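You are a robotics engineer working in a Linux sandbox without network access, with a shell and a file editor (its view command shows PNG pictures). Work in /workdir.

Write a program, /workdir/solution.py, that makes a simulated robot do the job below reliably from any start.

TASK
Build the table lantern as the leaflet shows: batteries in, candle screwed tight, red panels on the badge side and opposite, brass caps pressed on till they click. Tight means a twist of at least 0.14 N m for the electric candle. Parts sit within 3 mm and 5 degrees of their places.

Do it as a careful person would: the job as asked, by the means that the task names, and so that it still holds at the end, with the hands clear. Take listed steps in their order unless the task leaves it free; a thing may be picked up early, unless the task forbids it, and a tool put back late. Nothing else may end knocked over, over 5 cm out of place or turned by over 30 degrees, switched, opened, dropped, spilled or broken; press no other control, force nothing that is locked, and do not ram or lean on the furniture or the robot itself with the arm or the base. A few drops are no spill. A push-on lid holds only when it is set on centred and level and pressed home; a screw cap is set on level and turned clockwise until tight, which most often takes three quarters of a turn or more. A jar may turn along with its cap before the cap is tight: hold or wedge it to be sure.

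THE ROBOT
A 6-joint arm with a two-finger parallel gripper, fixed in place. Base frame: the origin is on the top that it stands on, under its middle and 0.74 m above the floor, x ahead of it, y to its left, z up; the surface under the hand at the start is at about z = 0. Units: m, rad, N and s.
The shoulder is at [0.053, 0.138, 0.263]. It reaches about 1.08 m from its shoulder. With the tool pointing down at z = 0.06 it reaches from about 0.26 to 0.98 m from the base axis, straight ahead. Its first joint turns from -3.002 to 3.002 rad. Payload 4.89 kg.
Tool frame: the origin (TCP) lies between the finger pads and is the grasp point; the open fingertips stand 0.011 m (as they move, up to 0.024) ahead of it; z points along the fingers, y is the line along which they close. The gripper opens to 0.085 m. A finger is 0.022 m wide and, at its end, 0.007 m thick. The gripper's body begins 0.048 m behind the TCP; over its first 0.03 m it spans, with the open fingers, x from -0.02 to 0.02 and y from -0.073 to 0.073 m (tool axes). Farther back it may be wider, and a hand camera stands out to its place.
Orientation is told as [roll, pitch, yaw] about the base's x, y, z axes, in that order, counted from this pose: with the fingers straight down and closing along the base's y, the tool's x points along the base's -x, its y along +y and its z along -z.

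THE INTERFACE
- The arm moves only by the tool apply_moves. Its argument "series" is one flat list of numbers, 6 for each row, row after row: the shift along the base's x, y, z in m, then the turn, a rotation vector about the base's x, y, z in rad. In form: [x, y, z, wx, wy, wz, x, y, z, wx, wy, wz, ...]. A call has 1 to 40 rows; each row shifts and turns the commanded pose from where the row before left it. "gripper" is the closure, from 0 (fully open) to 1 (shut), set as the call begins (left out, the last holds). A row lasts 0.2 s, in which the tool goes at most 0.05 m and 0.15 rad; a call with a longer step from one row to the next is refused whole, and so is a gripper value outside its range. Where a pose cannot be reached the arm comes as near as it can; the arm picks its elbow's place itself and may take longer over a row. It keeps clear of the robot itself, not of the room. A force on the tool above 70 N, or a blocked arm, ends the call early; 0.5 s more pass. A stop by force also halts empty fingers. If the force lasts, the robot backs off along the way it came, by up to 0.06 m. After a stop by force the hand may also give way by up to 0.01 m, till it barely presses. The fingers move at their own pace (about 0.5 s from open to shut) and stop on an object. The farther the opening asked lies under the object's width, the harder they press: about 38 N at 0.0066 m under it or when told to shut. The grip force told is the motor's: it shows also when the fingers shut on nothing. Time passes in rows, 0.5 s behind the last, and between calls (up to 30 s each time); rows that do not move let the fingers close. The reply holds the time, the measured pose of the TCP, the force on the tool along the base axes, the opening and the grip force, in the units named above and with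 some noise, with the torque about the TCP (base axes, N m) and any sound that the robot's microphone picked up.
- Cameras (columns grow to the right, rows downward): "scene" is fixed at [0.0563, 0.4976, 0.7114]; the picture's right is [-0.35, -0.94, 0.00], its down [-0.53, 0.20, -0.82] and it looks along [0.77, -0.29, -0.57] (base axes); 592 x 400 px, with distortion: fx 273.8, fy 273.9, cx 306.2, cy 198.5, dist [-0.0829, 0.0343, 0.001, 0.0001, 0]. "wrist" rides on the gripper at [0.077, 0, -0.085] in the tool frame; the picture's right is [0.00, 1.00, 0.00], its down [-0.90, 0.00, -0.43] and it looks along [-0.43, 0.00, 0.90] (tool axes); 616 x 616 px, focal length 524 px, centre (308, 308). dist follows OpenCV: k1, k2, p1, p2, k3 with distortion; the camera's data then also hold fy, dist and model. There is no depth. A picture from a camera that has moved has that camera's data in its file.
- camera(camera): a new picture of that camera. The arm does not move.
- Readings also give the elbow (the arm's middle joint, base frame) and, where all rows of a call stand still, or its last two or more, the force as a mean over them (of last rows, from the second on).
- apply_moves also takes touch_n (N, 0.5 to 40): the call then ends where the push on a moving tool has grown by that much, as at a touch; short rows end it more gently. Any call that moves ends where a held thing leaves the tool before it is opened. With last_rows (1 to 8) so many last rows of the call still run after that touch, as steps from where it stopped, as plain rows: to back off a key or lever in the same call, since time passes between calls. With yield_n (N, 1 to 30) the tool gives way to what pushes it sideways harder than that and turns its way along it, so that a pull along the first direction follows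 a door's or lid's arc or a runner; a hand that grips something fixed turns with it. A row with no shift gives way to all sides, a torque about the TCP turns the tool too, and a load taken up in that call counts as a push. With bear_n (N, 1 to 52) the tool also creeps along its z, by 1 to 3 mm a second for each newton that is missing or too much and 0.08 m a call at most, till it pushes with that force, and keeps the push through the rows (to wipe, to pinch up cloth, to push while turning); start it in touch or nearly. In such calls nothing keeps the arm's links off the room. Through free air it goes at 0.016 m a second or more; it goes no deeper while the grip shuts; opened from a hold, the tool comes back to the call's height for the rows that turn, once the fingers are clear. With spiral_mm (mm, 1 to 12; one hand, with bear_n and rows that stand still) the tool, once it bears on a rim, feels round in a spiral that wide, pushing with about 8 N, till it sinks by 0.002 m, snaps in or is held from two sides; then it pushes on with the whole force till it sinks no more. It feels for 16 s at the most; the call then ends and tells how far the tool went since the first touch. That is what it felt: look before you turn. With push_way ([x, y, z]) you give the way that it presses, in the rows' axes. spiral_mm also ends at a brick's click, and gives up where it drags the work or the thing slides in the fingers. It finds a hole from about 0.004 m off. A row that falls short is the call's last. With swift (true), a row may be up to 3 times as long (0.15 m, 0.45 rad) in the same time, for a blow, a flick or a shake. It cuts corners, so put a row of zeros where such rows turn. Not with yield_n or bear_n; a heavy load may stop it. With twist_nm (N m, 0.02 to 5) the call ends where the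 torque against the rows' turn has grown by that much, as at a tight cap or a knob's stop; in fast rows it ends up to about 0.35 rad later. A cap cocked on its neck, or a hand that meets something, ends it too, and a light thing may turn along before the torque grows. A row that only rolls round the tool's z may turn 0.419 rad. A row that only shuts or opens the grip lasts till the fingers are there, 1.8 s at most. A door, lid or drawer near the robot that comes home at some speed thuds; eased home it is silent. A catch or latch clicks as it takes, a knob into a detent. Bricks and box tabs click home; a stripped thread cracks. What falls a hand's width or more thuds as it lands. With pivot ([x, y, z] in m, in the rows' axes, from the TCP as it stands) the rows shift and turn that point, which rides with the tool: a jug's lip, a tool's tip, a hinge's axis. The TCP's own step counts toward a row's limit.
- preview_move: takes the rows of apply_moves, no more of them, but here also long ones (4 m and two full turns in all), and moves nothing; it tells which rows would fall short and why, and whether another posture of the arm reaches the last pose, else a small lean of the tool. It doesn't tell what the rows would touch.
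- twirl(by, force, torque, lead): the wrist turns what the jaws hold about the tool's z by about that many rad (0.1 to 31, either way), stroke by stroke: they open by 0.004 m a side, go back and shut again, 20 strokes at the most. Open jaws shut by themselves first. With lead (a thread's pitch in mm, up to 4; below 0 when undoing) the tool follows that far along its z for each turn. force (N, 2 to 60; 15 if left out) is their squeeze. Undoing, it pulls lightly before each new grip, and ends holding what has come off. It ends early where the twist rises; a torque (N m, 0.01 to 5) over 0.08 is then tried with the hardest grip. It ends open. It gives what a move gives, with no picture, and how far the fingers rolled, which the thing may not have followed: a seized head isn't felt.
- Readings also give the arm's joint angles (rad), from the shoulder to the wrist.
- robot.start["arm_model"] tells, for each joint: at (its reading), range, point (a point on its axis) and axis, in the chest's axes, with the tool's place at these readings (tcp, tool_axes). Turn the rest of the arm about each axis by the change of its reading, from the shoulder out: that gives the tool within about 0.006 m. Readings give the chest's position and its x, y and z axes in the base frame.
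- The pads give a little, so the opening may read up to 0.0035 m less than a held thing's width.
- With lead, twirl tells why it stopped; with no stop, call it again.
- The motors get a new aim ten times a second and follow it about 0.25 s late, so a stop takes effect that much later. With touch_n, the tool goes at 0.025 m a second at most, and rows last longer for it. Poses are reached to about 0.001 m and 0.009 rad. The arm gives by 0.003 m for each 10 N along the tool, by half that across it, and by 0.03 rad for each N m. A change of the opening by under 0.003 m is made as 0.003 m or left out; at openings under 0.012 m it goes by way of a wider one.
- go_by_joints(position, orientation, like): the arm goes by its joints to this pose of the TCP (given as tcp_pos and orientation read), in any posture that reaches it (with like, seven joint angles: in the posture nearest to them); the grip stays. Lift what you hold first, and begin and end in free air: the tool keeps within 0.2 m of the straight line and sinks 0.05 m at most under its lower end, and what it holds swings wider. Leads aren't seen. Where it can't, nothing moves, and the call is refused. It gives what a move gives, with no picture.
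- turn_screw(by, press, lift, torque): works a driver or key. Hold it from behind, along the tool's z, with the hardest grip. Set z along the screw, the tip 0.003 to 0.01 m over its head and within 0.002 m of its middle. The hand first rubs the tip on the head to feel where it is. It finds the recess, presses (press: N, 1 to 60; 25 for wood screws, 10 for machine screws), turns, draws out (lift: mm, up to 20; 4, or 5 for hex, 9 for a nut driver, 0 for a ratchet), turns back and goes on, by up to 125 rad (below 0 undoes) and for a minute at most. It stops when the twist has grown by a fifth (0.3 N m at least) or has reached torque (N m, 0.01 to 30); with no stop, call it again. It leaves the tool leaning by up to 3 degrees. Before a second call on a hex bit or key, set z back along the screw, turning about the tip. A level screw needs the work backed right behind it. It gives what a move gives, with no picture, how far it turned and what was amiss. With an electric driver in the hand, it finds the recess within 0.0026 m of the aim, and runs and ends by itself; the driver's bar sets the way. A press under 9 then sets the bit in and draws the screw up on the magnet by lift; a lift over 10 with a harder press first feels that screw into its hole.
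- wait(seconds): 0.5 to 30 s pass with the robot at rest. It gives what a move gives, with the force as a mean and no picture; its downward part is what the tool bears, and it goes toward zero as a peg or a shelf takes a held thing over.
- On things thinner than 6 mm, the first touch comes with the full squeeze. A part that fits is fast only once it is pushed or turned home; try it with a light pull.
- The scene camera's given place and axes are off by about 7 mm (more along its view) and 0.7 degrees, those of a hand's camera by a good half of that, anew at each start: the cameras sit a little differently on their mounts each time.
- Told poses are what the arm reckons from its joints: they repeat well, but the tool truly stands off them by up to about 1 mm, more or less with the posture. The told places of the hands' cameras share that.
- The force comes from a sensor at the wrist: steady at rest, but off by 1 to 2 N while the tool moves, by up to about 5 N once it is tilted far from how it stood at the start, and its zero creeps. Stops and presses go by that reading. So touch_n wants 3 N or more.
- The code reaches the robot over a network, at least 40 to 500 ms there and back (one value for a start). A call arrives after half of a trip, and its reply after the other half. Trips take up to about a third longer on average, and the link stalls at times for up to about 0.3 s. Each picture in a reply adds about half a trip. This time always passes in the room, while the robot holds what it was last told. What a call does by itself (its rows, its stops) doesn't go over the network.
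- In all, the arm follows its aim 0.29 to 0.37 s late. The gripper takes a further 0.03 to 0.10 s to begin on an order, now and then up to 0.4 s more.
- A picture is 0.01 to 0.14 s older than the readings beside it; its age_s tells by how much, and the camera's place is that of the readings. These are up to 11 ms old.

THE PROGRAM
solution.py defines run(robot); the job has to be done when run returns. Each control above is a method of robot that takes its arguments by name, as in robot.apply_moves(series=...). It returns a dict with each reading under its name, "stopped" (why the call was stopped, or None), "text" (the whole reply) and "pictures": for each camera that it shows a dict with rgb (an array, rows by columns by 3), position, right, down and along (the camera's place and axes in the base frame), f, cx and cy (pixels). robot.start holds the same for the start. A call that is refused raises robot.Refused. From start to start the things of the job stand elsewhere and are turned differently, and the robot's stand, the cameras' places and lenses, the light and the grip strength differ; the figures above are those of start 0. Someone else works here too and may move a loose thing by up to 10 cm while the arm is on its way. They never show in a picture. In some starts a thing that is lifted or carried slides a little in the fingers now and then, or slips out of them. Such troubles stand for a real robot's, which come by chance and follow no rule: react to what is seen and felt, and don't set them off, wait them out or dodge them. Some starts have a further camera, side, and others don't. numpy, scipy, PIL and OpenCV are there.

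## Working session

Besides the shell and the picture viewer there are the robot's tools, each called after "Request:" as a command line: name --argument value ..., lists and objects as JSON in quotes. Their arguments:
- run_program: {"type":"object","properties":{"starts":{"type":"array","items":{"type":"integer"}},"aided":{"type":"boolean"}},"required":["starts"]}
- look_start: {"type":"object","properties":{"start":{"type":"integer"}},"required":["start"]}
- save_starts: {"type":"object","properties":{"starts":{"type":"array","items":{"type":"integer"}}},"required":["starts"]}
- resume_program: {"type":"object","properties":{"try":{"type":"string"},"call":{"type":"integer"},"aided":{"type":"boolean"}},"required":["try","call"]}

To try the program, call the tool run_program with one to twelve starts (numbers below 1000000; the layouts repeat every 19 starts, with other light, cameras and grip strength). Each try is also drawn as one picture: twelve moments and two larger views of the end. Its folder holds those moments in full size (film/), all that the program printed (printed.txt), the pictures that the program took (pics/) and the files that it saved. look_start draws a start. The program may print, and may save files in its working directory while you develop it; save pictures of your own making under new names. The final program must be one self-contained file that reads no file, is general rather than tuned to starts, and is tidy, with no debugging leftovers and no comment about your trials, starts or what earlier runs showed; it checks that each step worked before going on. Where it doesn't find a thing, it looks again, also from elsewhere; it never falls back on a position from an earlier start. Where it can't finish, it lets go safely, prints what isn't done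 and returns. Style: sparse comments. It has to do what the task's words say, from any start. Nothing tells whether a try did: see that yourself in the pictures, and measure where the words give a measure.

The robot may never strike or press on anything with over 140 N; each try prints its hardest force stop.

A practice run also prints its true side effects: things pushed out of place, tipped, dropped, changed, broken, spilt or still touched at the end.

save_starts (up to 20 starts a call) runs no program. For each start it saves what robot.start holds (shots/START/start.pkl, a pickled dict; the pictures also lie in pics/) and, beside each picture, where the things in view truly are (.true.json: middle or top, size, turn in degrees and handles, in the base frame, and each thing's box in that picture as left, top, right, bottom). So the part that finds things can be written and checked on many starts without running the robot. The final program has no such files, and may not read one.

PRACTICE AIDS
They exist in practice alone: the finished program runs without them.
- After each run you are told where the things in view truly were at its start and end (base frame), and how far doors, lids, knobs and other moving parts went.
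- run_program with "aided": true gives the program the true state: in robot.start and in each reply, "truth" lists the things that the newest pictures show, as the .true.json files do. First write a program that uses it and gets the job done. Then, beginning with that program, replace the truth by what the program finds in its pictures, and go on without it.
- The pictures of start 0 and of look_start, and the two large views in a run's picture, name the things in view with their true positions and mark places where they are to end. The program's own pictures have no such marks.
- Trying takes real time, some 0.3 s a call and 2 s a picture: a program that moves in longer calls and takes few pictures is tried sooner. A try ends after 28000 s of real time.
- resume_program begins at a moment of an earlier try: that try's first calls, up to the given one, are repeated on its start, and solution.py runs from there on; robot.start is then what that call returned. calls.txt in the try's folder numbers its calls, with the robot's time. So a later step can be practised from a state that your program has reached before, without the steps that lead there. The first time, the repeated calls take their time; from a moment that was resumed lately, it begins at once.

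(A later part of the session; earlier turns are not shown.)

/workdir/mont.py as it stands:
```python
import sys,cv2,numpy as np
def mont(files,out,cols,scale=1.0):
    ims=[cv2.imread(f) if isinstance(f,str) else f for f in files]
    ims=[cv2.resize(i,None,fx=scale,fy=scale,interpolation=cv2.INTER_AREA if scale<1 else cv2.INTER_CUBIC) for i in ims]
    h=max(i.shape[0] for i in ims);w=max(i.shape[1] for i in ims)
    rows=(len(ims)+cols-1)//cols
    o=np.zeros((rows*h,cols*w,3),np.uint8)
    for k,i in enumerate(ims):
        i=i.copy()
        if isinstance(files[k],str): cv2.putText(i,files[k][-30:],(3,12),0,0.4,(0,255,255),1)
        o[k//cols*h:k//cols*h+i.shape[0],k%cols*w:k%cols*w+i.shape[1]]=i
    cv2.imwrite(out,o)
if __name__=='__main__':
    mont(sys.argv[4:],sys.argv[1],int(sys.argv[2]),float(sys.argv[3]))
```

View /workdir/v/a.png

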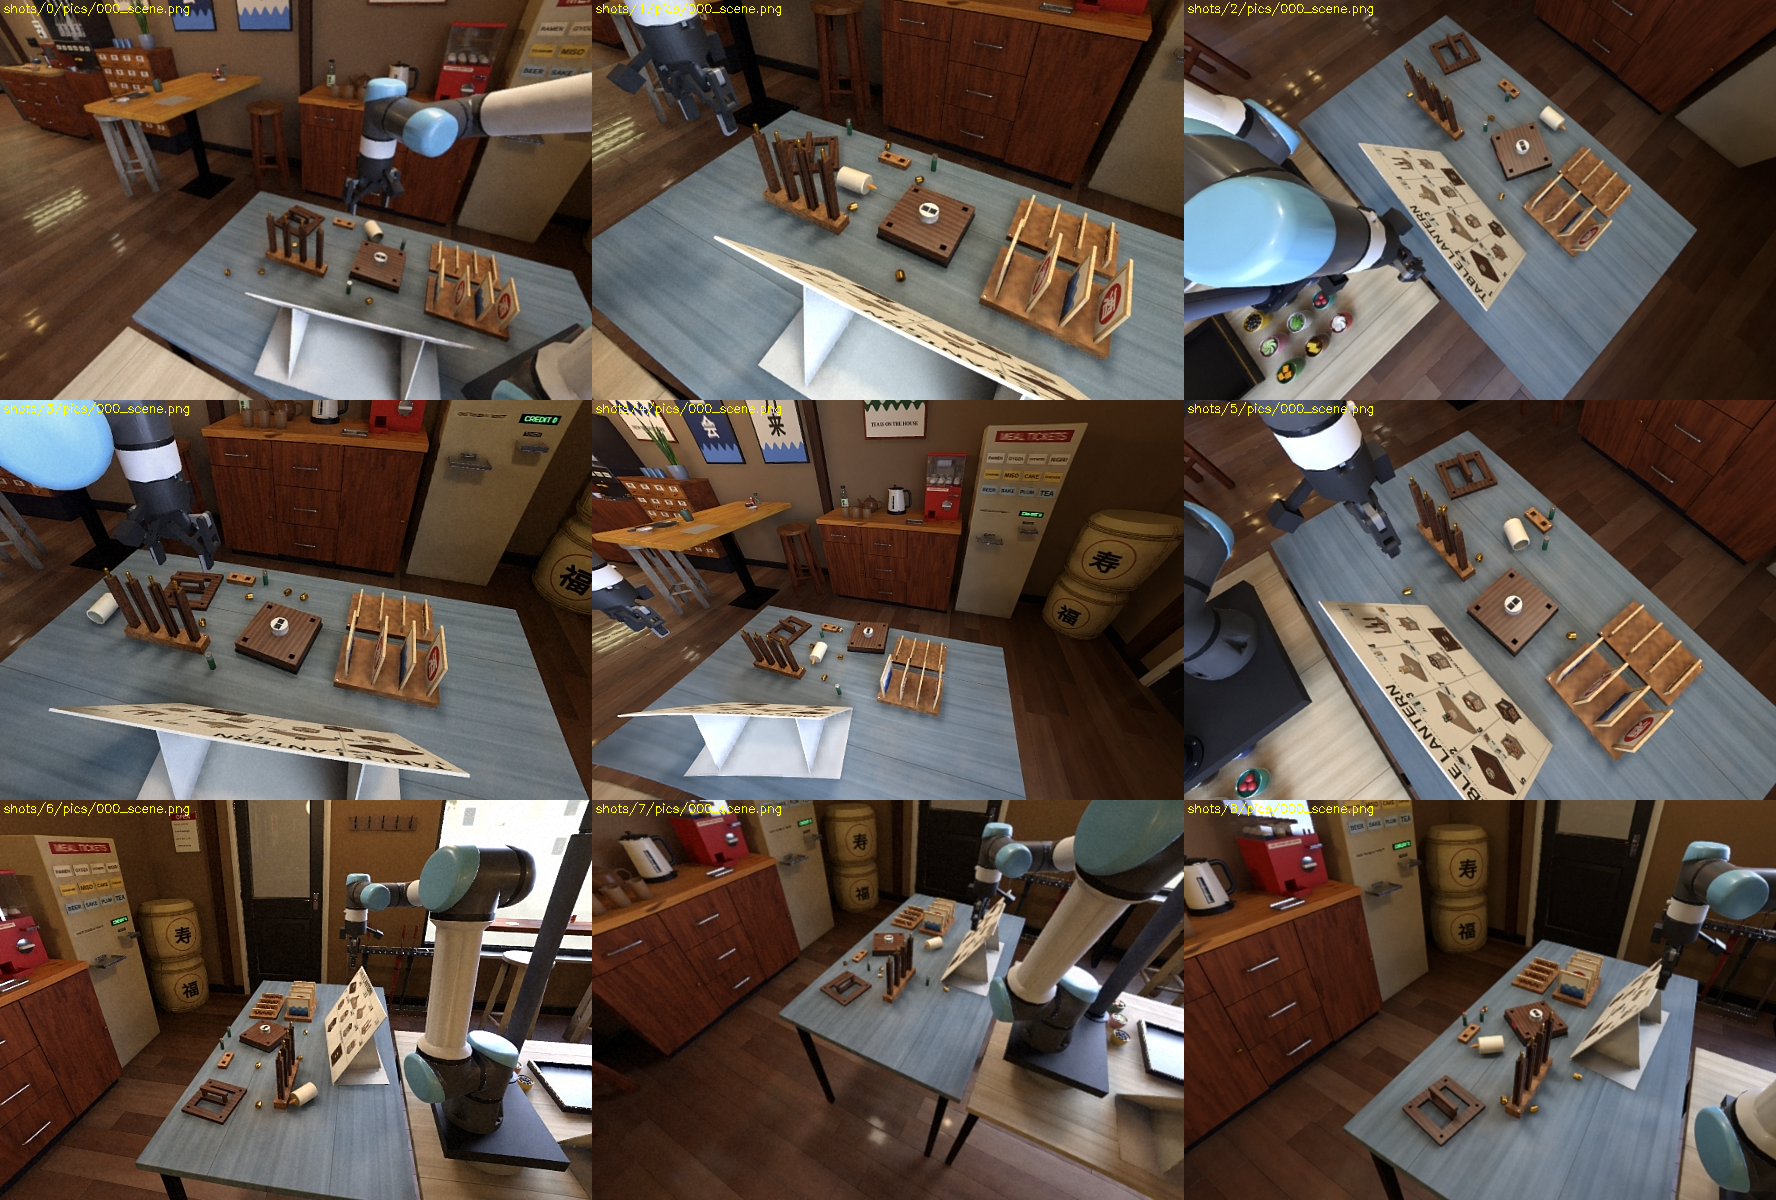

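View /workdir/v/b.png

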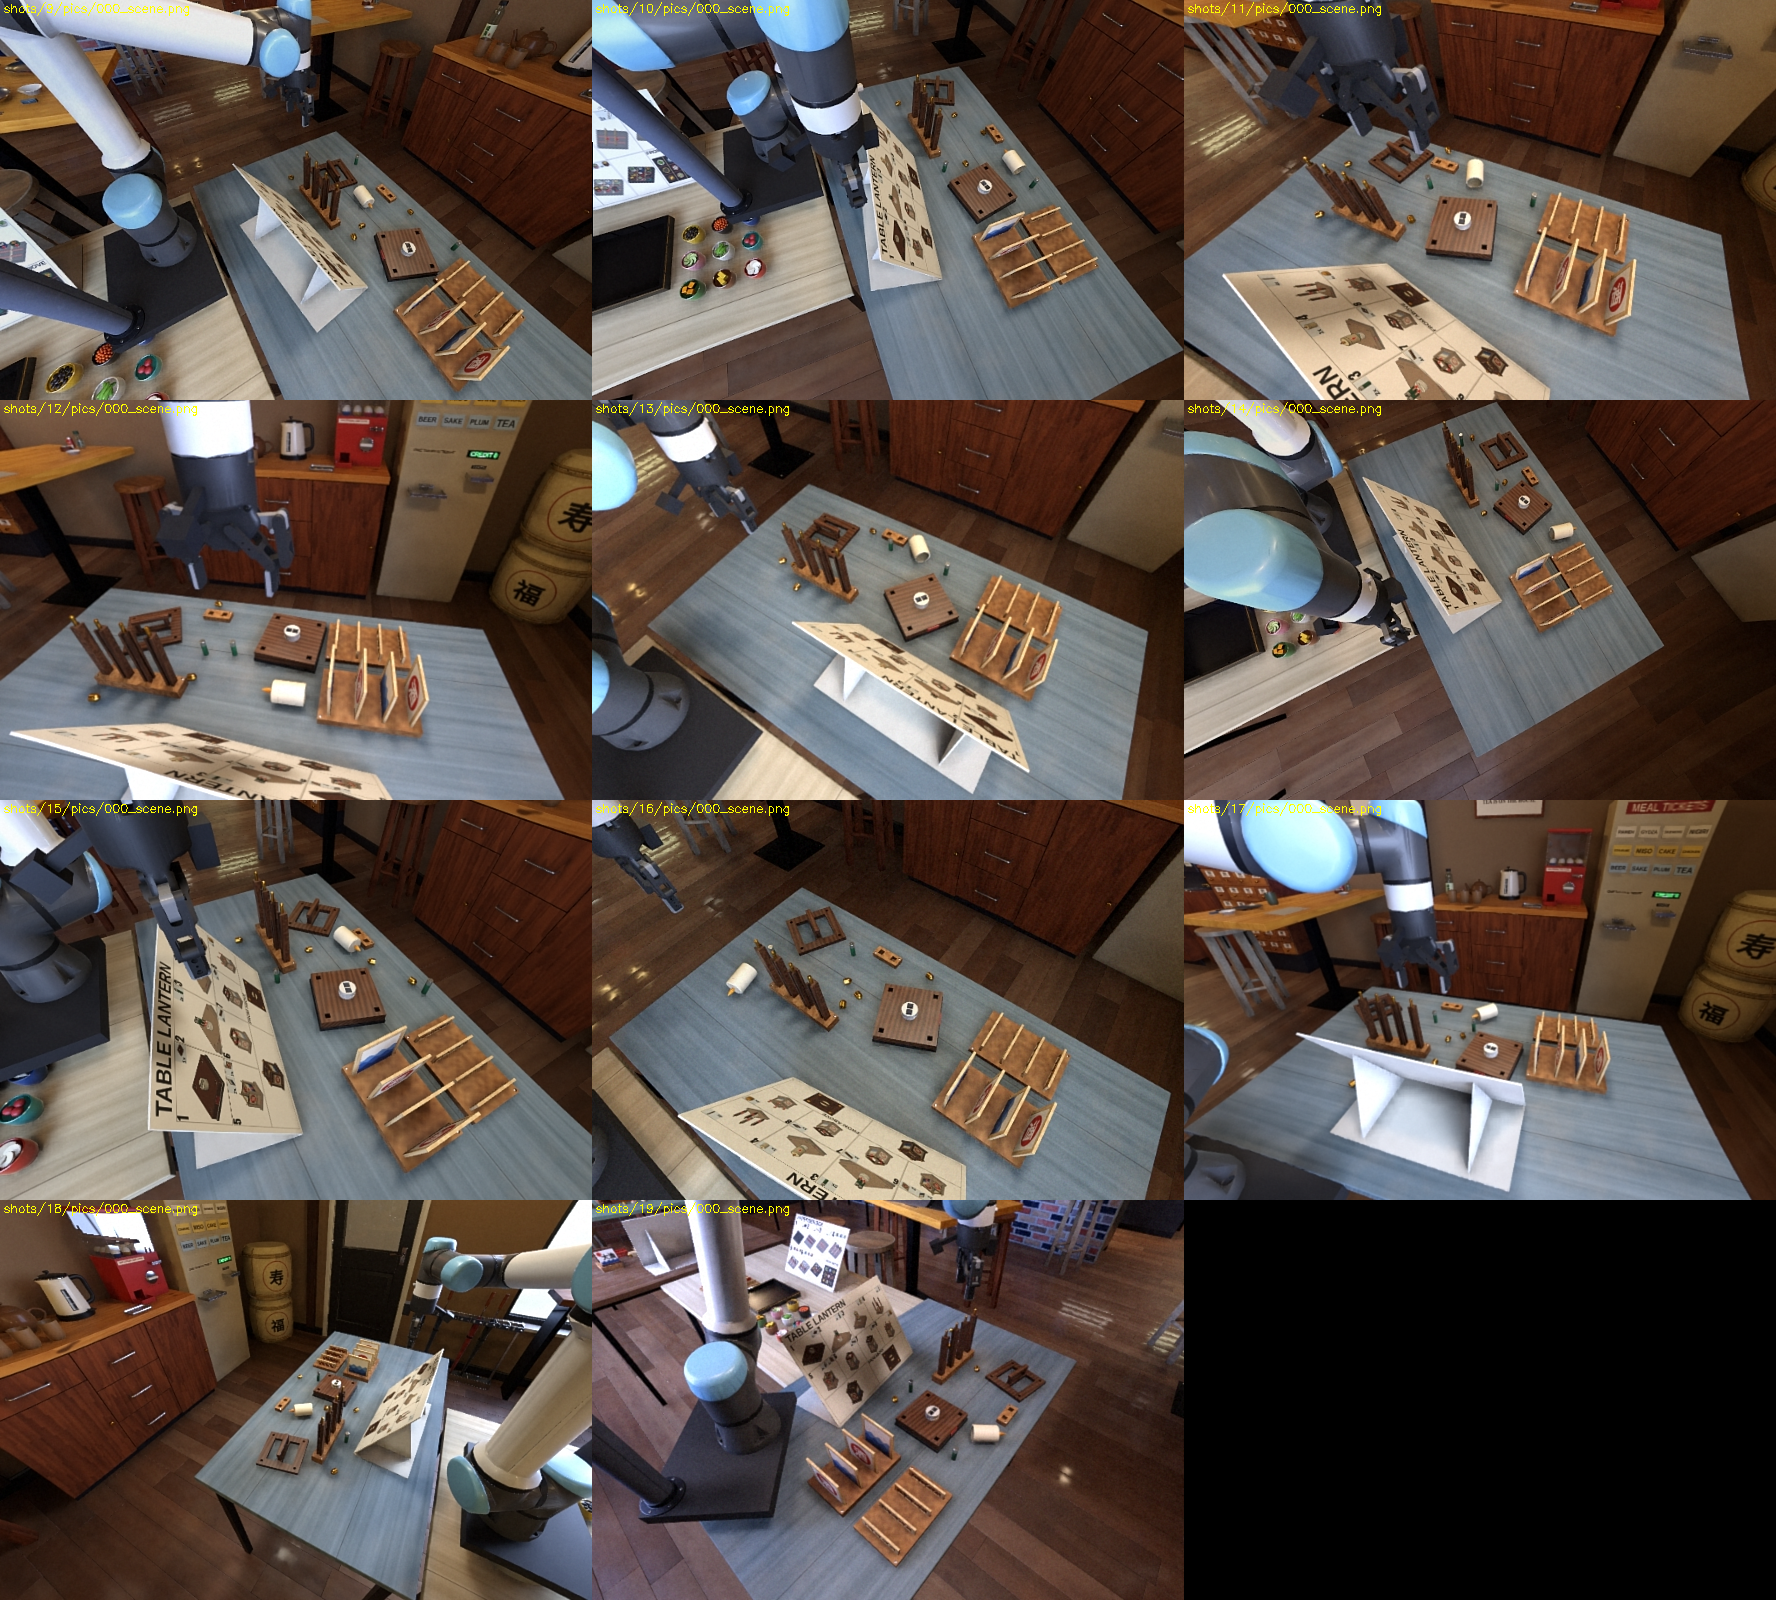

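View /workdir/v/c.png

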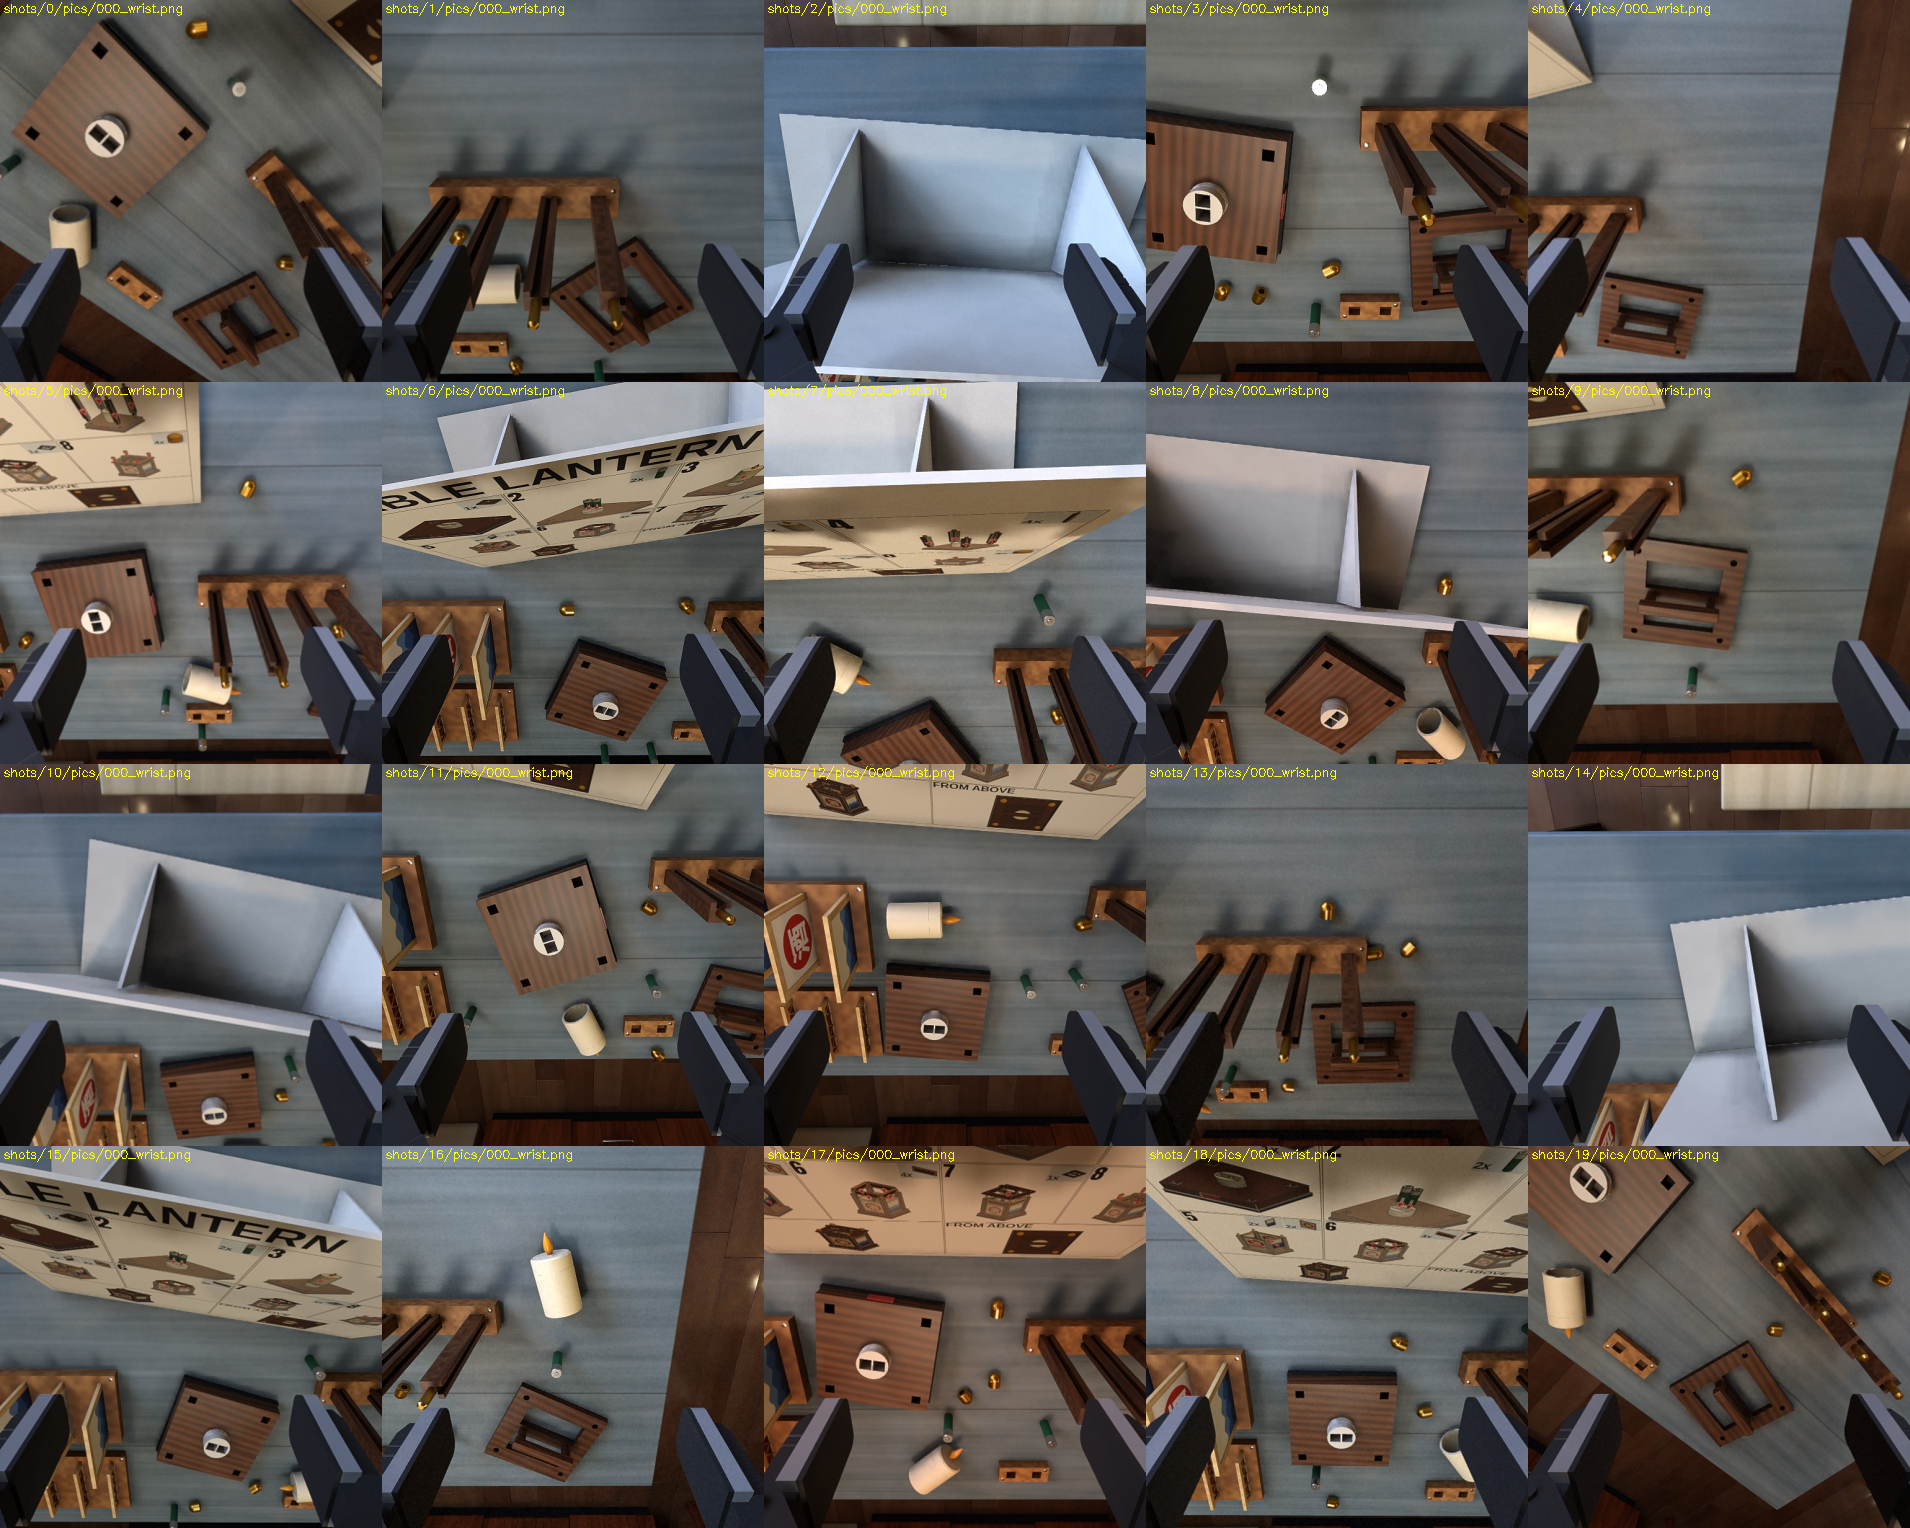

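```bash
cd /workdir; cat > base0.py <<'E'
import numpy as np, cv2, pickle, time
from scipy.spatial.transform import Rotation as Rot
R0=np.diag([-1.,1,-1])
def Rof(o): return Rot.from_euler('xyz',o).as_matrix()@R0
def Rz(a): return Rot.from_rotvec([0,0,a]).as_matrix()
def Ry(a): return Rot.from_rotvec([0,a,0]).as_matrix()
def Rx(a): return Rot.from_rotvec([a,0,0]).as_matrix()
class A:
    def __init__(s,robot):
        s.r=robot; s.last=robot.start; s.n=0
    @property
    def p(s): return np.array(s.last['tcp_pos'])
    @property
    def R(s): return Rof(s.last['orientation'])
    def go(s,p,R=None,step=0.045,**k):
        R=s.R if R is None else R
        d=np.array(p)-s.p; w=Rot.from_matrix(R@s.R.T).as_rotvec()
        n=max(1,int(np.ceil(max(np.linalg.norm(d)/step,np.linalg.norm(w)/0.14))))
        t=time.time()
        s.last=s.r.apply_moves(series=[float(x) for x in np.tile(np.r_[d,w]/n,n)],**k)
        print('go',np.round(p,4),'->',s.last['tcp_pos'],s.last['orientation'],s.last['stopped'],s.last['contact_force'],s.last['joint angles'],list(s.last['pictures']),round(time.time()-t,2))
        return s.last
    def snap(s,name,cam='wrist'):
        r=s.r.camera(camera=cam)
        d=dict(r['pictures'][cam]); d['tcp']=s.p; d['R']=s.R; d['truth']=r.get('truth')
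        pickle.dump(d,open(name+'.pkl','wb'))
        return r
E
cat base0.py > solution.py; cat >> solution.py <<'E'
def run(robot):
    a=A(robot)
    print(robot.start.keys(), dir(robot))
    a.go([0.5,0,0.45])
    print(a.last['text'])
    a.go([0.6,-0.3,0.45],Rz(-1.6)@R0)
    a.go([0.62,-0.3,0.36],Rz(-3.1)@Ry(-0.6)@R0)
    r=a.snap('l0'); print(r['text'], r.keys())
    a.go([0.5,-0.42,0.27]); a.snap('l1')
    a.go([0.5,-0.2,0.27]); a.snap('l2')
    a.go([0.6,-0.3,0.45],Rz(-1.6)@R0)
    a.go([0.7,-0.3,0.5],Ry(0.44)@R0); r=a.snap('top')
    print(r['truth'])
E
```

```text
(no output)
```

Request:
run_program --starts '[1]' --aided true

```text
start 1: the program ran to its end; ended at 22 s after 11 calls; force stops 0; side effects: none; picture: runs/003_start1/film.png
truly, at the start (base frame, m): lantern base middle [0.68, -0.32, 0.048], turned 90.0 degrees; lantern battery middle [0.893, 0.029, 0.045], turned -117.0 degrees; lantern battery middle [0.862, -0.25, 0.045], turned 68.0 degrees; grooved post middle [0.59, -0.148, 0.122], turned 90.0 degrees; grooved post middle [0.59, -0.092, 0.122], turned 180.0 degrees; grooved post middle [0.59, -0.038, 0.122], turned 90.0 degrees; grooved post middle [0.59, 0.017, 0.122], turned 0.0 degrees; red paper panel middle [0.63, -0.665, 0.08], turned 180.0 degrees; lattice strip middle [0.795, -0.662, 0.043], turned 180.0 degrees; blue paper panel middle [0.63, -0.61, 0.08], turned -180.0 degrees; lattice strip middle [0.795, -0.607, 0.043], turned 180.0 degrees; red paper panel middle [0.63, -0.555, 0.08], turned 180.0 degrees; lattice strip middle [0.795, -0.552, 0.043], turned 180.0 degrees; blue paper panel middle [0.63, -0.495, 0.08], turned -180.0 degrees; lattice strip middle [0.795, -0.497, 0.043],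 turned 180.0 degrees; lantern top frame middle [0.754, 0.057, 0.045], turned 38.0 degrees
truly, at the end (base frame, m): lantern base middle [0.68, -0.32, 0.048], turned 90.0 degrees; lantern battery middle [0.893, 0.029, 0.045], turned -117.0 degrees; lantern battery middle [0.862, -0.25, 0.045], turned 68.0 degrees; grooved post middle [0.59, -0.148, 0.122], turned 90.0 degrees; grooved post middle [0.59, -0.092, 0.122], turned 180.0 degrees; grooved post middle [0.59, -0.038, 0.122], turned 90.0 degrees; grooved post middle [0.59, 0.017, 0.122], turned 0.0 degrees; red paper panel middle [0.63, -0.665, 0.08], turned 180.0 degrees; lattice strip middle [0.795, -0.662, 0.043], turned 180.0 degrees; blue paper panel middle [0.63, -0.61, 0.08], turned -180.0 degrees; lattice strip middle [0.795, -0.607, 0.043], turned 180.0 degrees; red paper panel middle [0.63, -0.555, 0.08], turned 180.0 degrees; lattice strip middle [0.795, -0.552, 0.043], turned 180.0 degrees; blue paper panel middle [0.63, -0.495, 0.08], turned -180.0 degrees; lattice strip middle [0.795, -0.497, 0.043], turned 180.0 degrees; lantern top frame middle [0.754, 0.057, 0.045], turned 38.0 degrees
.876] [] 2.3
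go [ 0.7 -0.3  0.5] -> [0.6757, -0.2994, 0.4881] [-0.073, 0.342, -0.396] None [-0.5, -0.6, -0.1] [-0.6, 0.925, 0.0, 0.024, 0.628, 1.71, -0.194] [] 2.35
[{'name': 'lantern base', 'centre': [0.68, -0.32, 0.048], 'size': [0.156, 0.156, 0.055], 'yaw': 90.0, 'tilt': 0, 'foot_top_z': [0.02, 0.075]}, {'name': 'lantern battery', 'centre': [0.893, 0.029, 0.045], 'size': [0.014, 0.014, 0.05], 'yaw': -117.0, 'tilt': 0, 'foot_top_z': [0.02, 0.071]}, {'name': 'lantern battery', 'centre': [0.862, -0.25, 0.045], 'size': [0.014, 0.014, 0.05], 'yaw': 68.0, 'tilt': 0, 'foot_top_z': [0.02, 0.071]}, {'name': 'grooved post', 'centre': [0.59, -0.148, 0.122], 'size': [0.018, 0.018, 0.194], 'yaw': 90.0, 'tilt': 0, 'foot_top_z': [0.025, 0.219]}, {'name': 'grooved post', 'centre': [0.59, -0.092, 0.122], 'size': [0.018, 0.018, 0.194], 'yaw': 180.0, 'tilt': 0, 'foot_top_z': [0.025, 0.219]}, {'name': 'grooved post', 'centre': [0.59, -0.038, 0.122], 'size': [0.018, 0.018, 0.194], 'yaw': 90.0, 'tilt': 0, 'foot_top_z': [0.025, 0.219]}, {'name': 'grooved post', 'centre': [0.59, 0.017, 0.122], 'size': [0.018, 0.018, 0.194], 'yaw': 0.0, 'tilt': 0, 'foot_top_z': [0.025, 0.219]}, {'name': 'red paper panel', 'centre': [0.63, -0.665, 0.08], 'size': [0.107, 0.005, 0.112], 'yaw': 180.0, 'tilt': 3, 'foot_top_z': [0.024, 0.136]}, {'name': 'lattice strip', 'centre': [0.795, -0.662, 0.043], 'size': [0.107, 0.005, 0.037], 'yaw': 180.0, 'tilt': 0, 'foot_top_z': [0.024, 0.061]}, {'name': 'blue paper panel', 'centre': [0.63, -0.61, 0.08], 'size': [0.107, 0.005, 0.112], 'yaw': -180.0, 'tilt': 3, 'foot_top_z': [0.024, 0.136]}, {'name': 'lattice strip', 'centre': [0.795, -0.607, 0.043], 'size': [0.107, 0.005, 0.037], 'yaw': 180.0, 'tilt': 0, 'foot_top_z': [0.024, 0.061]}, {'name': 'red paper panel', 'centre': [0.63, -0.555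, 0.08], 'size': [0.107, 0.005, 0.112], 'yaw': 180.0, 'tilt': 3, 'foot_top_z': [0.024, 0.136]}, {'name': 'lattice strip', 'centre': [0.795, -0.552, 0.043], 'size': [0.107, 0.005, 0.037], 'yaw': 180.0, 'tilt': 0, 'foot_top_z': [0.024, 0.061]}, {'name': 'blue paper panel', 'centre': [0.63, -0.495, 0.08], 'size': [0.107, 0.005, 0.112], 'yaw': -180.0, 'tilt': 3, 'foot_top_z': [0.024, 0.136]}, {'name': 'lattice strip', 'centre': [0.795, -0.497, 0.043], 'size': [0.107, 0.005, 0.037], 'yaw': 180.0, 'tilt': 0, 'foot_top_z': [0.024, 0.061]}, {'name': 'lantern top frame', 'centre': [0.754, 0.057, 0.045], 'size': [0.146, 0.146, 0.05], 'yaw': 38.0, 'tilt': 0, 'foot_top_z': [0.02, 0.07]}]
```

```bash
cd /workdir; R=runs/003_start1; ls $R $R/pics; head -c 3500 $R/printed.txt; cat $R/calls.txt | cut -c1-150; python3 - <<'E'
import cv2,glob
from mont import mont
fs=sorted(glob.glob('runs/003_start1/pics/*wrist.png'))
print(fs)
ims=[cv2.imread(f) for f in fs[-4:]]
ims=[cv2.rotate(i,cv2.ROTATE_180) for i in ims[:3]]+ims[3:]
mont(ims,'v/a.png',2,1.5)
E
```

```text
runs/003_start1:
calls.txt
film
film.png
l0.pkl
l1.pkl
l2.pkl
pics
printed.txt
solution.py
top.pkl

runs/003_start1/pics:
000_scene.json
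000_scene.png
000_side.json
000_side.png
000_wrist.json
000_wrist.png
005_wrist.json
005_wrist.png
008_wrist.json
008_wrist.png
010_wrist.json
010_wrist.png
014_wrist.json
014_wrist.png
dict_keys(['stopped', 'text', 'time_s', 'tcp_pos', 'orientation', 'contact_force', 'torque', 'width', 'grasp_force', 'joint angles', 'elbow', 'chest position', 'chest axes', 'truth', 'pictures', 'arm_model']) ['Refused', '__class__', '__copy__', '__deepcopy__', '__delattr__', '__dict__', '__dir__', '__doc__', '__eq__', '__firstlineno__', '__format__', '__ge__', '__getattr__', '__getattribute__', '__getstate__', '__gt__', '__hash__', '__init__', '__init_subclass__', '__le__', '__lt__', '__module__', '__ne__', '__new__', '__reduce__', '__reduce_ex__', '__repr__', '__setattr__', '__sizeof__', '__static_attributes__', '__str__', '__subclasshook__', '__weakref__', '_answer', '_n', 'start']
go [0.5  0.   0.45] -> [0.4996, 0.0004, 0.4497] [0.0, -0.004, 0.0] None [-0.7, -0.2, 0.1] [-0.309, -0.175, 0.0, 1.719, 1.548, 1.571, -0.309] [] 1.19
time_s: 1.7
tcp_pos: [0.4996, 0.0004, 0.4497]
orientation: [0.0, -0.004, 0.0]
contact_force: [-0.7, -0.2, 0.1]
torque: [0.03, -0.1, -0.01]
width: 0.0851
grasp_force: 0.0
joint angles: [-0.309, -0.175, 0.0, 1.719, 1.548, 1.571, -0.309]
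elbow: [-0.0081, 0.029, 0.682]
joints allow a turn about the tool's z of: [3.316, -2.618]
chest position: [-0.0, -0.0002, 0.2629]
chest axes: [[1.0, 0.0, 0.0], [0.0, 1.0, 0.0], [0.0, 0.0, 1.0]]
go [ 0.6  -0.3   0.45] -> [0.6006, -0.3007, 0.4503] [0.003, 0.005, -1.599] None [-0.4, -0.6, 0.0] [-0.728, 0.267, 0.0, 1.255, 1.52, 1.564, 0.871] [] 2.32
go [ 0.62 -0.3   0.36] -> [0.6204, -0.299, 0.3606] [0.0, -0.602, -3.098] None [0.6, -1.1, -0.1] [-0.576, 0.674, 0.0, 0.86, 1.026, 1.906, 2.609] [] 2.9
taken dict_keys(['stopped', 'text', 'taken', 'truth', 'pictures'])
go [ 0.5  -0.42  0.27] -> [0.4994, -0.4205, 0.2696] [-0.002, -0.6, -3.099] None [-0.3, -0.1, -0.1] [-0.815, 0.571, 0.0, 1.285, 1.433, 2.011, 2.382] [] 1.5
go [ 0.5  -0.2   0.27] -> [0.5001, -0.1988, 0.2694] [0.005, -0.6, -3.1] None [-0.2, -0.8, 0.5] [-0.543, 0.34, 0.0, 1.609, 1.433, 1.892, 2.641] [] 1.53
go [ 0.6  -0.3   0.45] -> [0.5999, -0.3001, 0.4512] [-0.004, -0.003, -1.599] None [-0.6, 0.4, 0.3] [-0.724, 0.265, 0.0, 1.253, 1.52, 1.576, 0.876] [] 2.3
go [ 0.7 -0.3  0.5] -> [0.6757, -0.2994, 0.4881] [-0.073, 0.342, -0.396] None [-0.5, -0.6, -0.1] [-0.6, 0.925, 0.0, 0.024, 0.628, 1.71, -0.194] [] 2.35
[{'name': 'lantern base', 'centre': [0.68, -0.32, 0.048], 'size': [0.156, 0.156, 0.055], 'yaw': 90.0, 'tilt': 0, 'foot_top_z': [0.02, 0.075]}, {'name': 'lantern battery', 'centre': [0.893, 0.029, 0.045], 'size': [0.014, 0.014, 0.05], 'yaw': -117.0, 'tilt': 0, 'foot_top_z': [0.02, 0.071]}, {'name': 'lantern battery', 'centre': [0.862, -0.25, 0.045], 'size': [0.014, 0.014, 0.05], 'yaw': 68.0, 'tilt': 0, 'foot_top_z': [0.02, 0.071]}, {'name': 'grooved post', 'centre': [0.59, -0.148, 0.122], 'size': [0.018, 0.018, 0.194], 'yaw': 90.0, 'tilt': 0, 'foot_top_z': [0.025, 0.219]}, {'name': 'grooved post', 'centre': [0.59, -0.092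, 0.122], 'size': [0.018, 0.018, 0.194], 'yaw': 180.0, 'tilt': 0, 'foot_top_z': [0.025, 0.219]}, {'name': 'grooved post', 'centre': [0.59, -0.038, 0.122], 'size': [0.018, 0.018, 0.194], 'yaw': 90.0, 'tilt': 0, 'foot_top_z': [0.025, 0.219]}, {'name': 'grooved post', 'centre': [0.59, 0.017, 0.122], 'size': [0.018, 0.018, 0.194], 'yaw': 0.0, 'tilt': 0, 'foot_top_z': [0.025, 0.219]}, {'name': 'red paper panel', 'centre': [0.63, -0.665, 0.08], 'size': [0.107, 0.005, 0.112], 'yaw': 180.0, 'tilt': 3, 'foot_top_z': [0.024, 0.136]}, {'name': 'lattice strip', 'centre': [0.795, -0.662, 0.043], 'size': [0.107, 0.005, 0.031 1.7 s apply_moves
2 5.1 s apply_moves
3 8.5 s apply_moves
4 9.1 s camera
5 11.4 s apply_moves
6 11.8 s camera
7 14.0 s apply_moves
8 14.4 s camera
9 18.0 s apply_moves
10 21.0 s apply_moves
11 21.5 s camera
['runs/003_start1/pics/000_wrist.png', 'runs/003_start1/pics/005_wrist.png', 'runs/003_start1/pics/008_wrist.png', 'runs/003_start1/pics/010_wrist.png', 'runs/003_start1/pics/014_wrist.png']
```

View /workdir/v/a.png

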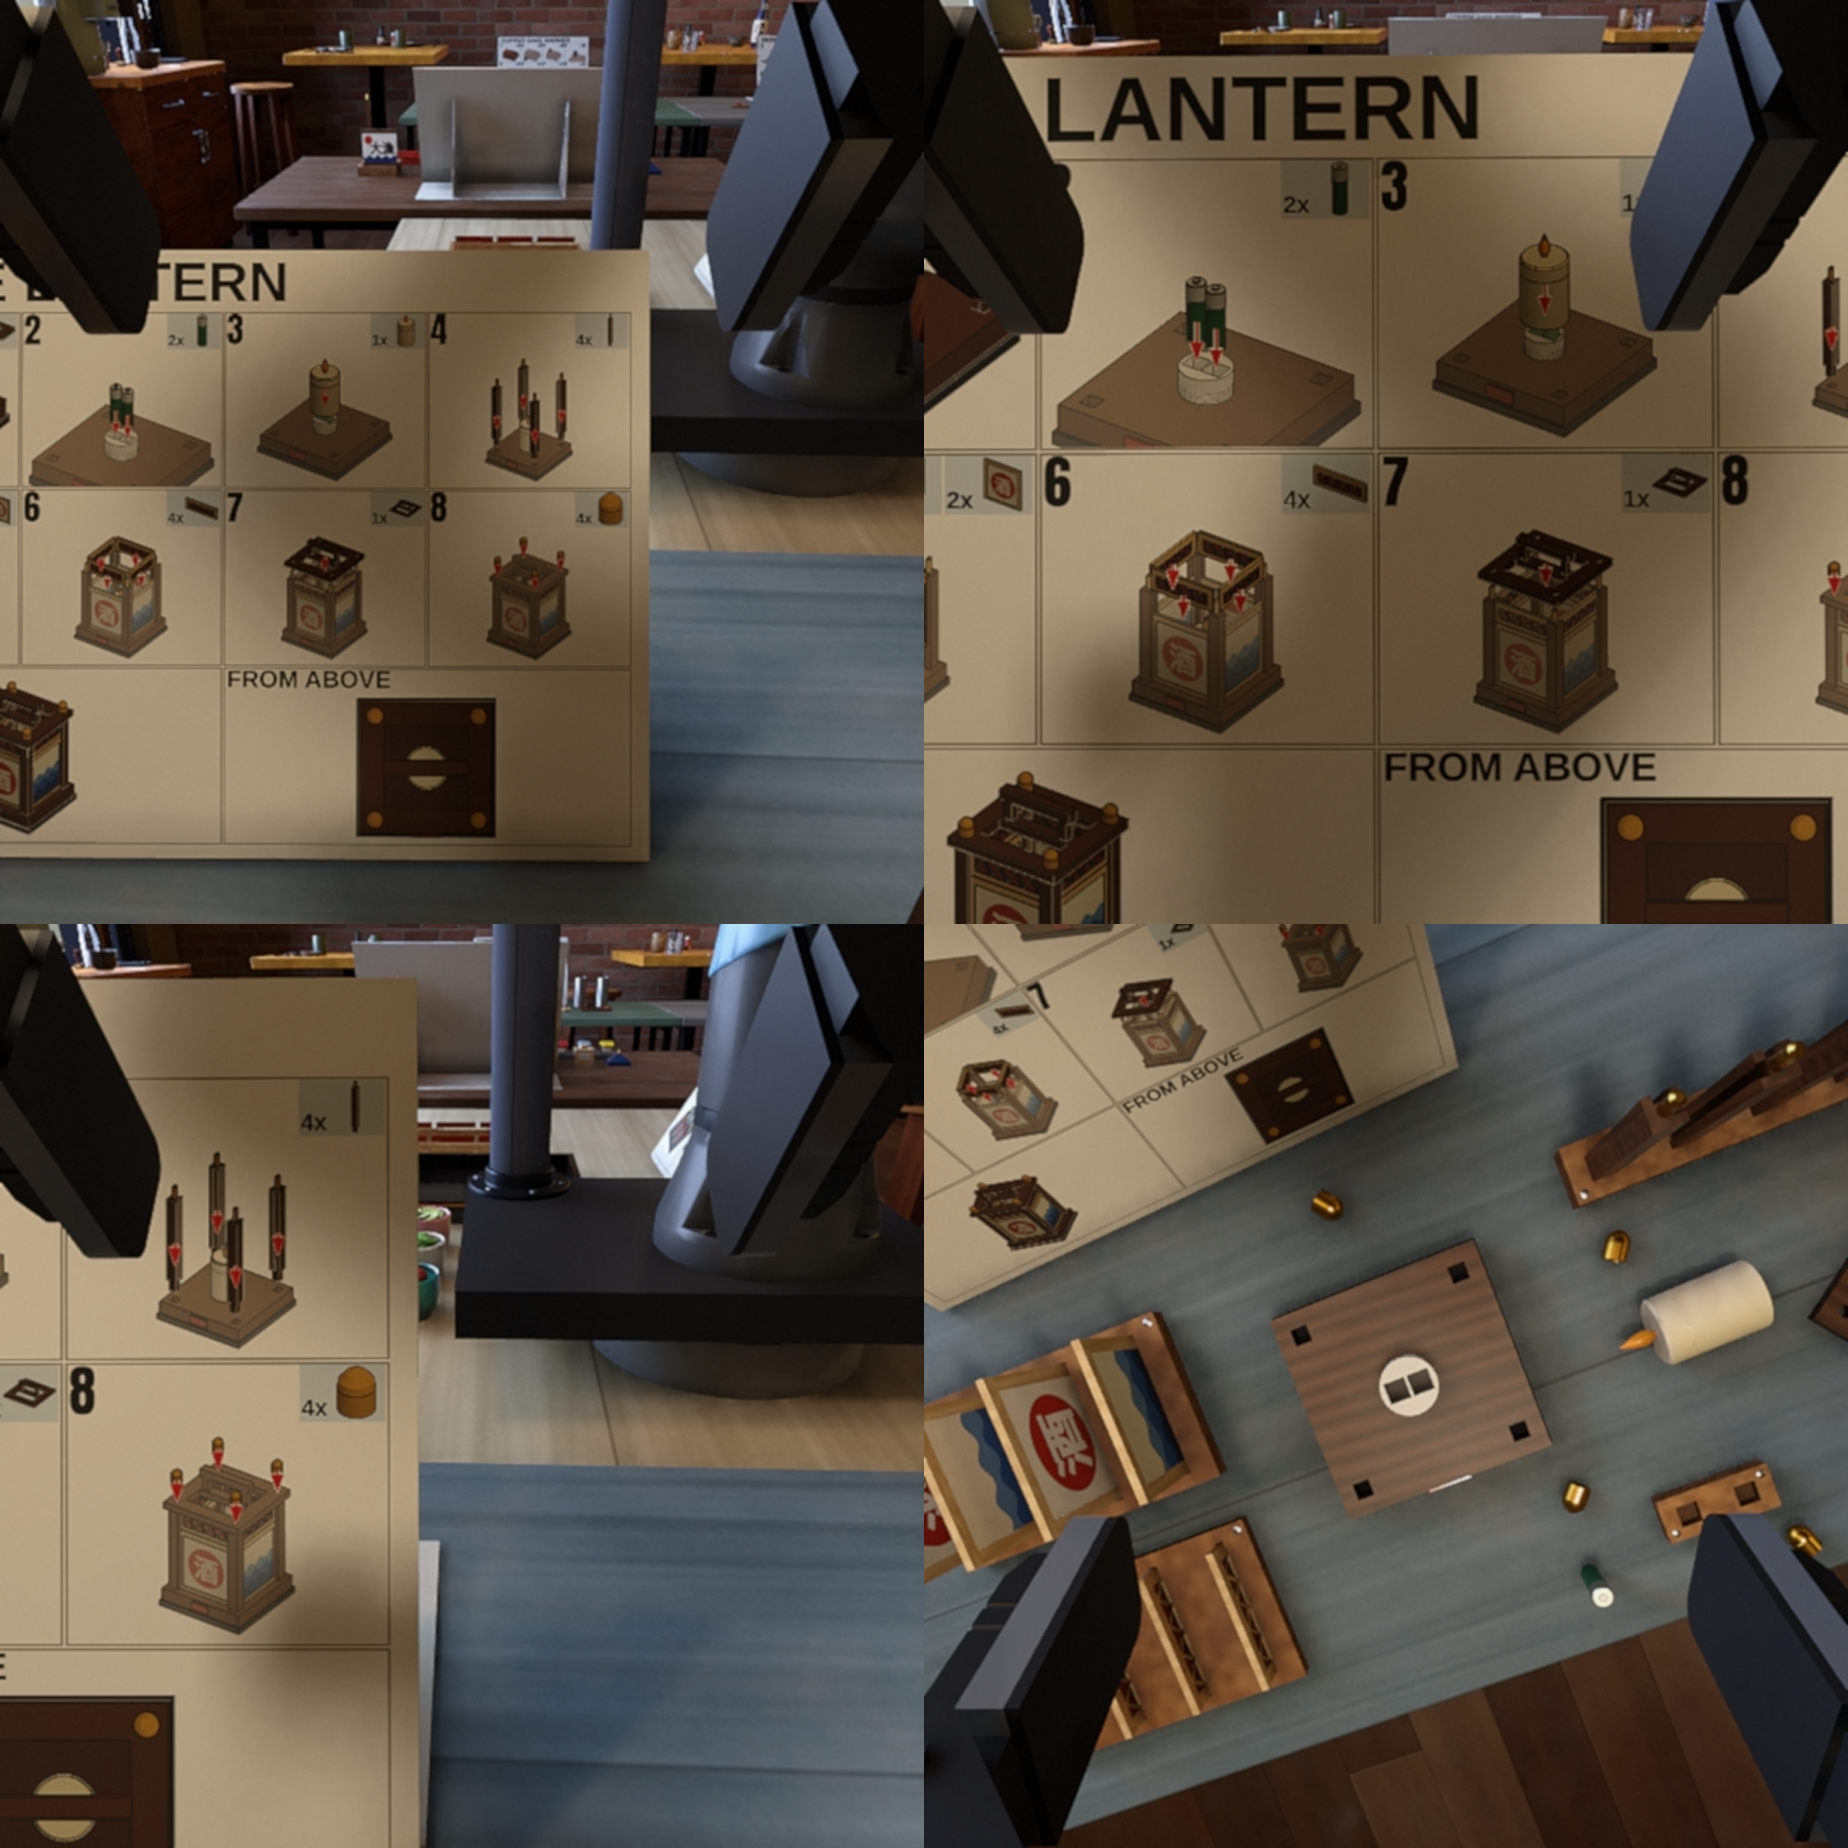

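```bash
cd /workdir; cat >> base0.py <<'E'
BX,SZ,L1,L2,L3,OFF,LT=0.06,0.263,0.425,0.392,0.1,0.134,0.242
def ik(p,R):
    z=R[:,2]; W=np.array(p)-LT*z-[BX,0,SZ]
    r=np.hypot(W[0],W[1]); q1=np.arctan2(W[1],W[0])-np.arcsin(OFF/r)
    ex=np.array([np.cos(q1),np.sin(q1),0]); ey=np.array([-np.sin(q1),np.cos(q1),0])
    q5=np.arccos(z@ey); ph=np.arctan2(-z@ex,-z[2])
    u=np.cos(ph)*ex+[0,0,-np.sin(ph)]
    P=W-L3*u; a,b=P@ex,P[2]
    c=(a*a+b*b-L1*L1-L2*L2)/(2*L1*L2)
    if abs(c)>0.995: return None
    q3=np.arccos(c); q2=np.arctan2(a,b)-np.arctan2(L2*np.sin(q3),L1+L2*c)
    q6=np.arctan2(np.cross(-u,R[:,0])@z,-u@R[:,0])
    return np.array([q1,q2,q3,q2+q3-ph,q5,q6])
def fk(q):
    q1,q2,q3,q4,q5,q6=q; ph=q2+q3-q4
    R=Rz(q1)@Ry(ph)@Rx(np.pi/2-q5)@R0@Rz(q6)
    W=Rz(q1)@[L1*np.sin(q2)+L2*np.sin(q2+q3)+L3*np.cos(ph),OFF,L1*np.cos(q2)+L2*np.cos(q2+q3)-L3*np.sin(ph)]+[BX,0,SZ]
    return W+LT*R[:,2],R
class B(A):
    def __init__(s,robot):
        A.__init__(s,robot); s.cp=s.p; s.cR=s.R
    def rows(s,poses,**k):
        ser=[]
        for p,R in poses:
            ser+=[float(x) for x in np.r_[p-s.cp,Rot.from_matrix(R@s.cR.T).as_rotvec()]]; s.cp,s.cR=np.array(p),R
        for i in range(0,len(ser),240): s.last=s.r.apply_moves(series=ser[i:i+240],**k)
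        q=np.delete(s.last['joint angles'],2)
        print('t',s.last['time_s'],'cmd',np.round(s.cp,4),'err',np.round((s.p-s.cp)*1e3,1),np.round(Rot.from_matrix(s.R@s.cR.T).as_rotvec()*1e3),'fk',np.round((fk(q)[0]-s.p)*1e3,1),s.last['stopped'],s.last['contact_force'],s.last['torque'],s.last['width'],s.last['grasp_force'])
        return s.last
    def jgo(s,p,R,**k):
        qa,qb=ik(s.cp,s.cR),ik(p,R)
        if qb is None or abs(qb[5])>3.02: print('UNREACH',p); return None
        for n in range(1,200):
            ps=[fk(qa+(qb-qa)*t) for t in np.linspace(0,1,n+1)]
            if all(np.linalg.norm(b[0]-a[0])<0.048 and Rot.from_matrix(b[1]@a[1].T).magnitude()<0.145 for a,b in zip(ps,ps[1:])): break
        return s.rows(ps[1:],**k)
    def lin(s,p,R=None,step=0.045,**k):
        R=s.cR if R is None else R
        d=np.array(p)-s.cp; w=Rot.from_matrix(R@s.cR.T).as_rotvec()
        n=max(1,int(np.ceil(max(np.linalg.norm(d)/step,np.linalg.norm(w)/0.14))))
        return s.rows([(s.cp+d*t,Rot.from_rotvec(w*t).as_matrix()@s.cR) for t in np.arange(1,n+1)/n],**k)
    def hop(s,p,R,h=0.30):
        if ik(p,R) is None or abs(ik(p,R)[5])>3.02: print('UNREACH',p); return False
        p=np.array(p)
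        def up(p,R):
            p=np.r_[p[:2],max(h,p[2])]
            while ik(p,R) is None: p[:2]*=0.99
            return p
        s.lin(up(s.cp,s.cR)); s.jgo(up(p,R),R); s.lin(p); return True
    def view(s,name,tgt,dist,yaw,pitch=0,h=0.3):
        R=Rz(yaw)@Ry(pitch)@R0
        al=R@[-0.43,0,0.903]
        p=np.array(tgt)-dist*al-R@[0.077,0,-0.085]
        if s.hop(p,R,h):
            s.last=s.r.wait(seconds=0.5); s.snap(name)
E
cat base0.py > solution.py; cat >> solution.py <<'E'
def run(robot):
    a=B(robot)
    a.lin([0.5,0,0.35],R0)
    for i in range(3): a.lin(a.cp)
    a.jgo([0.68,-0.32,0.25],R0)
    for i in range(2): a.lin(a.cp)
    for d in [[1,0,0]]*4+[[-1,0,0]]*4+[[0,1,0]]*4+[[0,-1,0]]*4+[[0,0,1]]*3+[[0,0,-1]]*3:
        a.lin(a.cp+np.array(d)*0.0003)
    for i in range(5): a.lin(a.cp,Ry(0.002)@a.cR)
    for i in range(5): a.lin(a.cp,Rx(0.002)@a.cR)
    for i in range(5): a.lin(a.cp,Rz(0.002)@a.cR)
    print('VIEWS')
    b=[0.68,-0.32,0.055]
    a.view('b0',b,0.24,0,0.2,h=0.1)
    a.view('b1',b,0.26,1.6,0,h=0.2)
    a.view('b2',b,0.26,-1.2,0,h=0.2)
    a.view('b3',b,0.22,-3.1,-0.3,h=0.2)
    a.view('b4',[0.68,-0.32,0.07],0.15,-2.8,-0.3,h=0.1)
    a.view('p0',[0.59,-0.065,0.16],0.24,0,-0.3)
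    a.view('p1',[0.59,-0.065,0.16],0.24,-3.1,-0.3)
    a.view('p2',[0.59,-0.12,0.2],0.17,-3.1,0.3)
    a.view('p3',[0.59,-0.01,0.2],0.17,0,0.3)
    a.view('f0',[0.754,0.057,0.03],0.22,-0.9,0.1)
    a.view('f1',[0.754,0.057,0.03],0.22,-2.0,-0.3)
    a.view('c0',[0.71,-0.12,0.04],0.2,1.57,0.3)
    a.view('c1',[0.71,-0.12,0.04],0.17,-1.57,-0.5)
    a.view('bt',[0.862,-0.25,0.05],0.17,0,-0.3)
    a.view('r0',[0.63,-0.55,0.1],0.24,-1.57,-0.2)
    a.view('r1',[0.63,-0.58,0.1],0.24,0,0.0,h=0.2)
    a.view('s0',[0.795,-0.55,0.04],0.2,-1.57,-0.4,h=0.2)
    a.view('s1',[0.795,-0.58,0.04],0.3,0,-0.2,h=0.2)
    for k,y in enumerate([0.5,0.5-1.571,0.5-3.14]):
        a.hop([0.5,-0.35,0.3],Rz(y)@R0); a.snap('g%d'%k,'scene')
    a.lin(a.cp,gripper=1.0); a.lin(a.cp); a.snap('g3','scene'); a.snap('g4')
    for g in (0.9,0.8,0.7,0.6,0.5,0.4,0.3,0.2,0.1,0): a.lin(a.cp,gripper=g)
E
```

```text
(no output)
```

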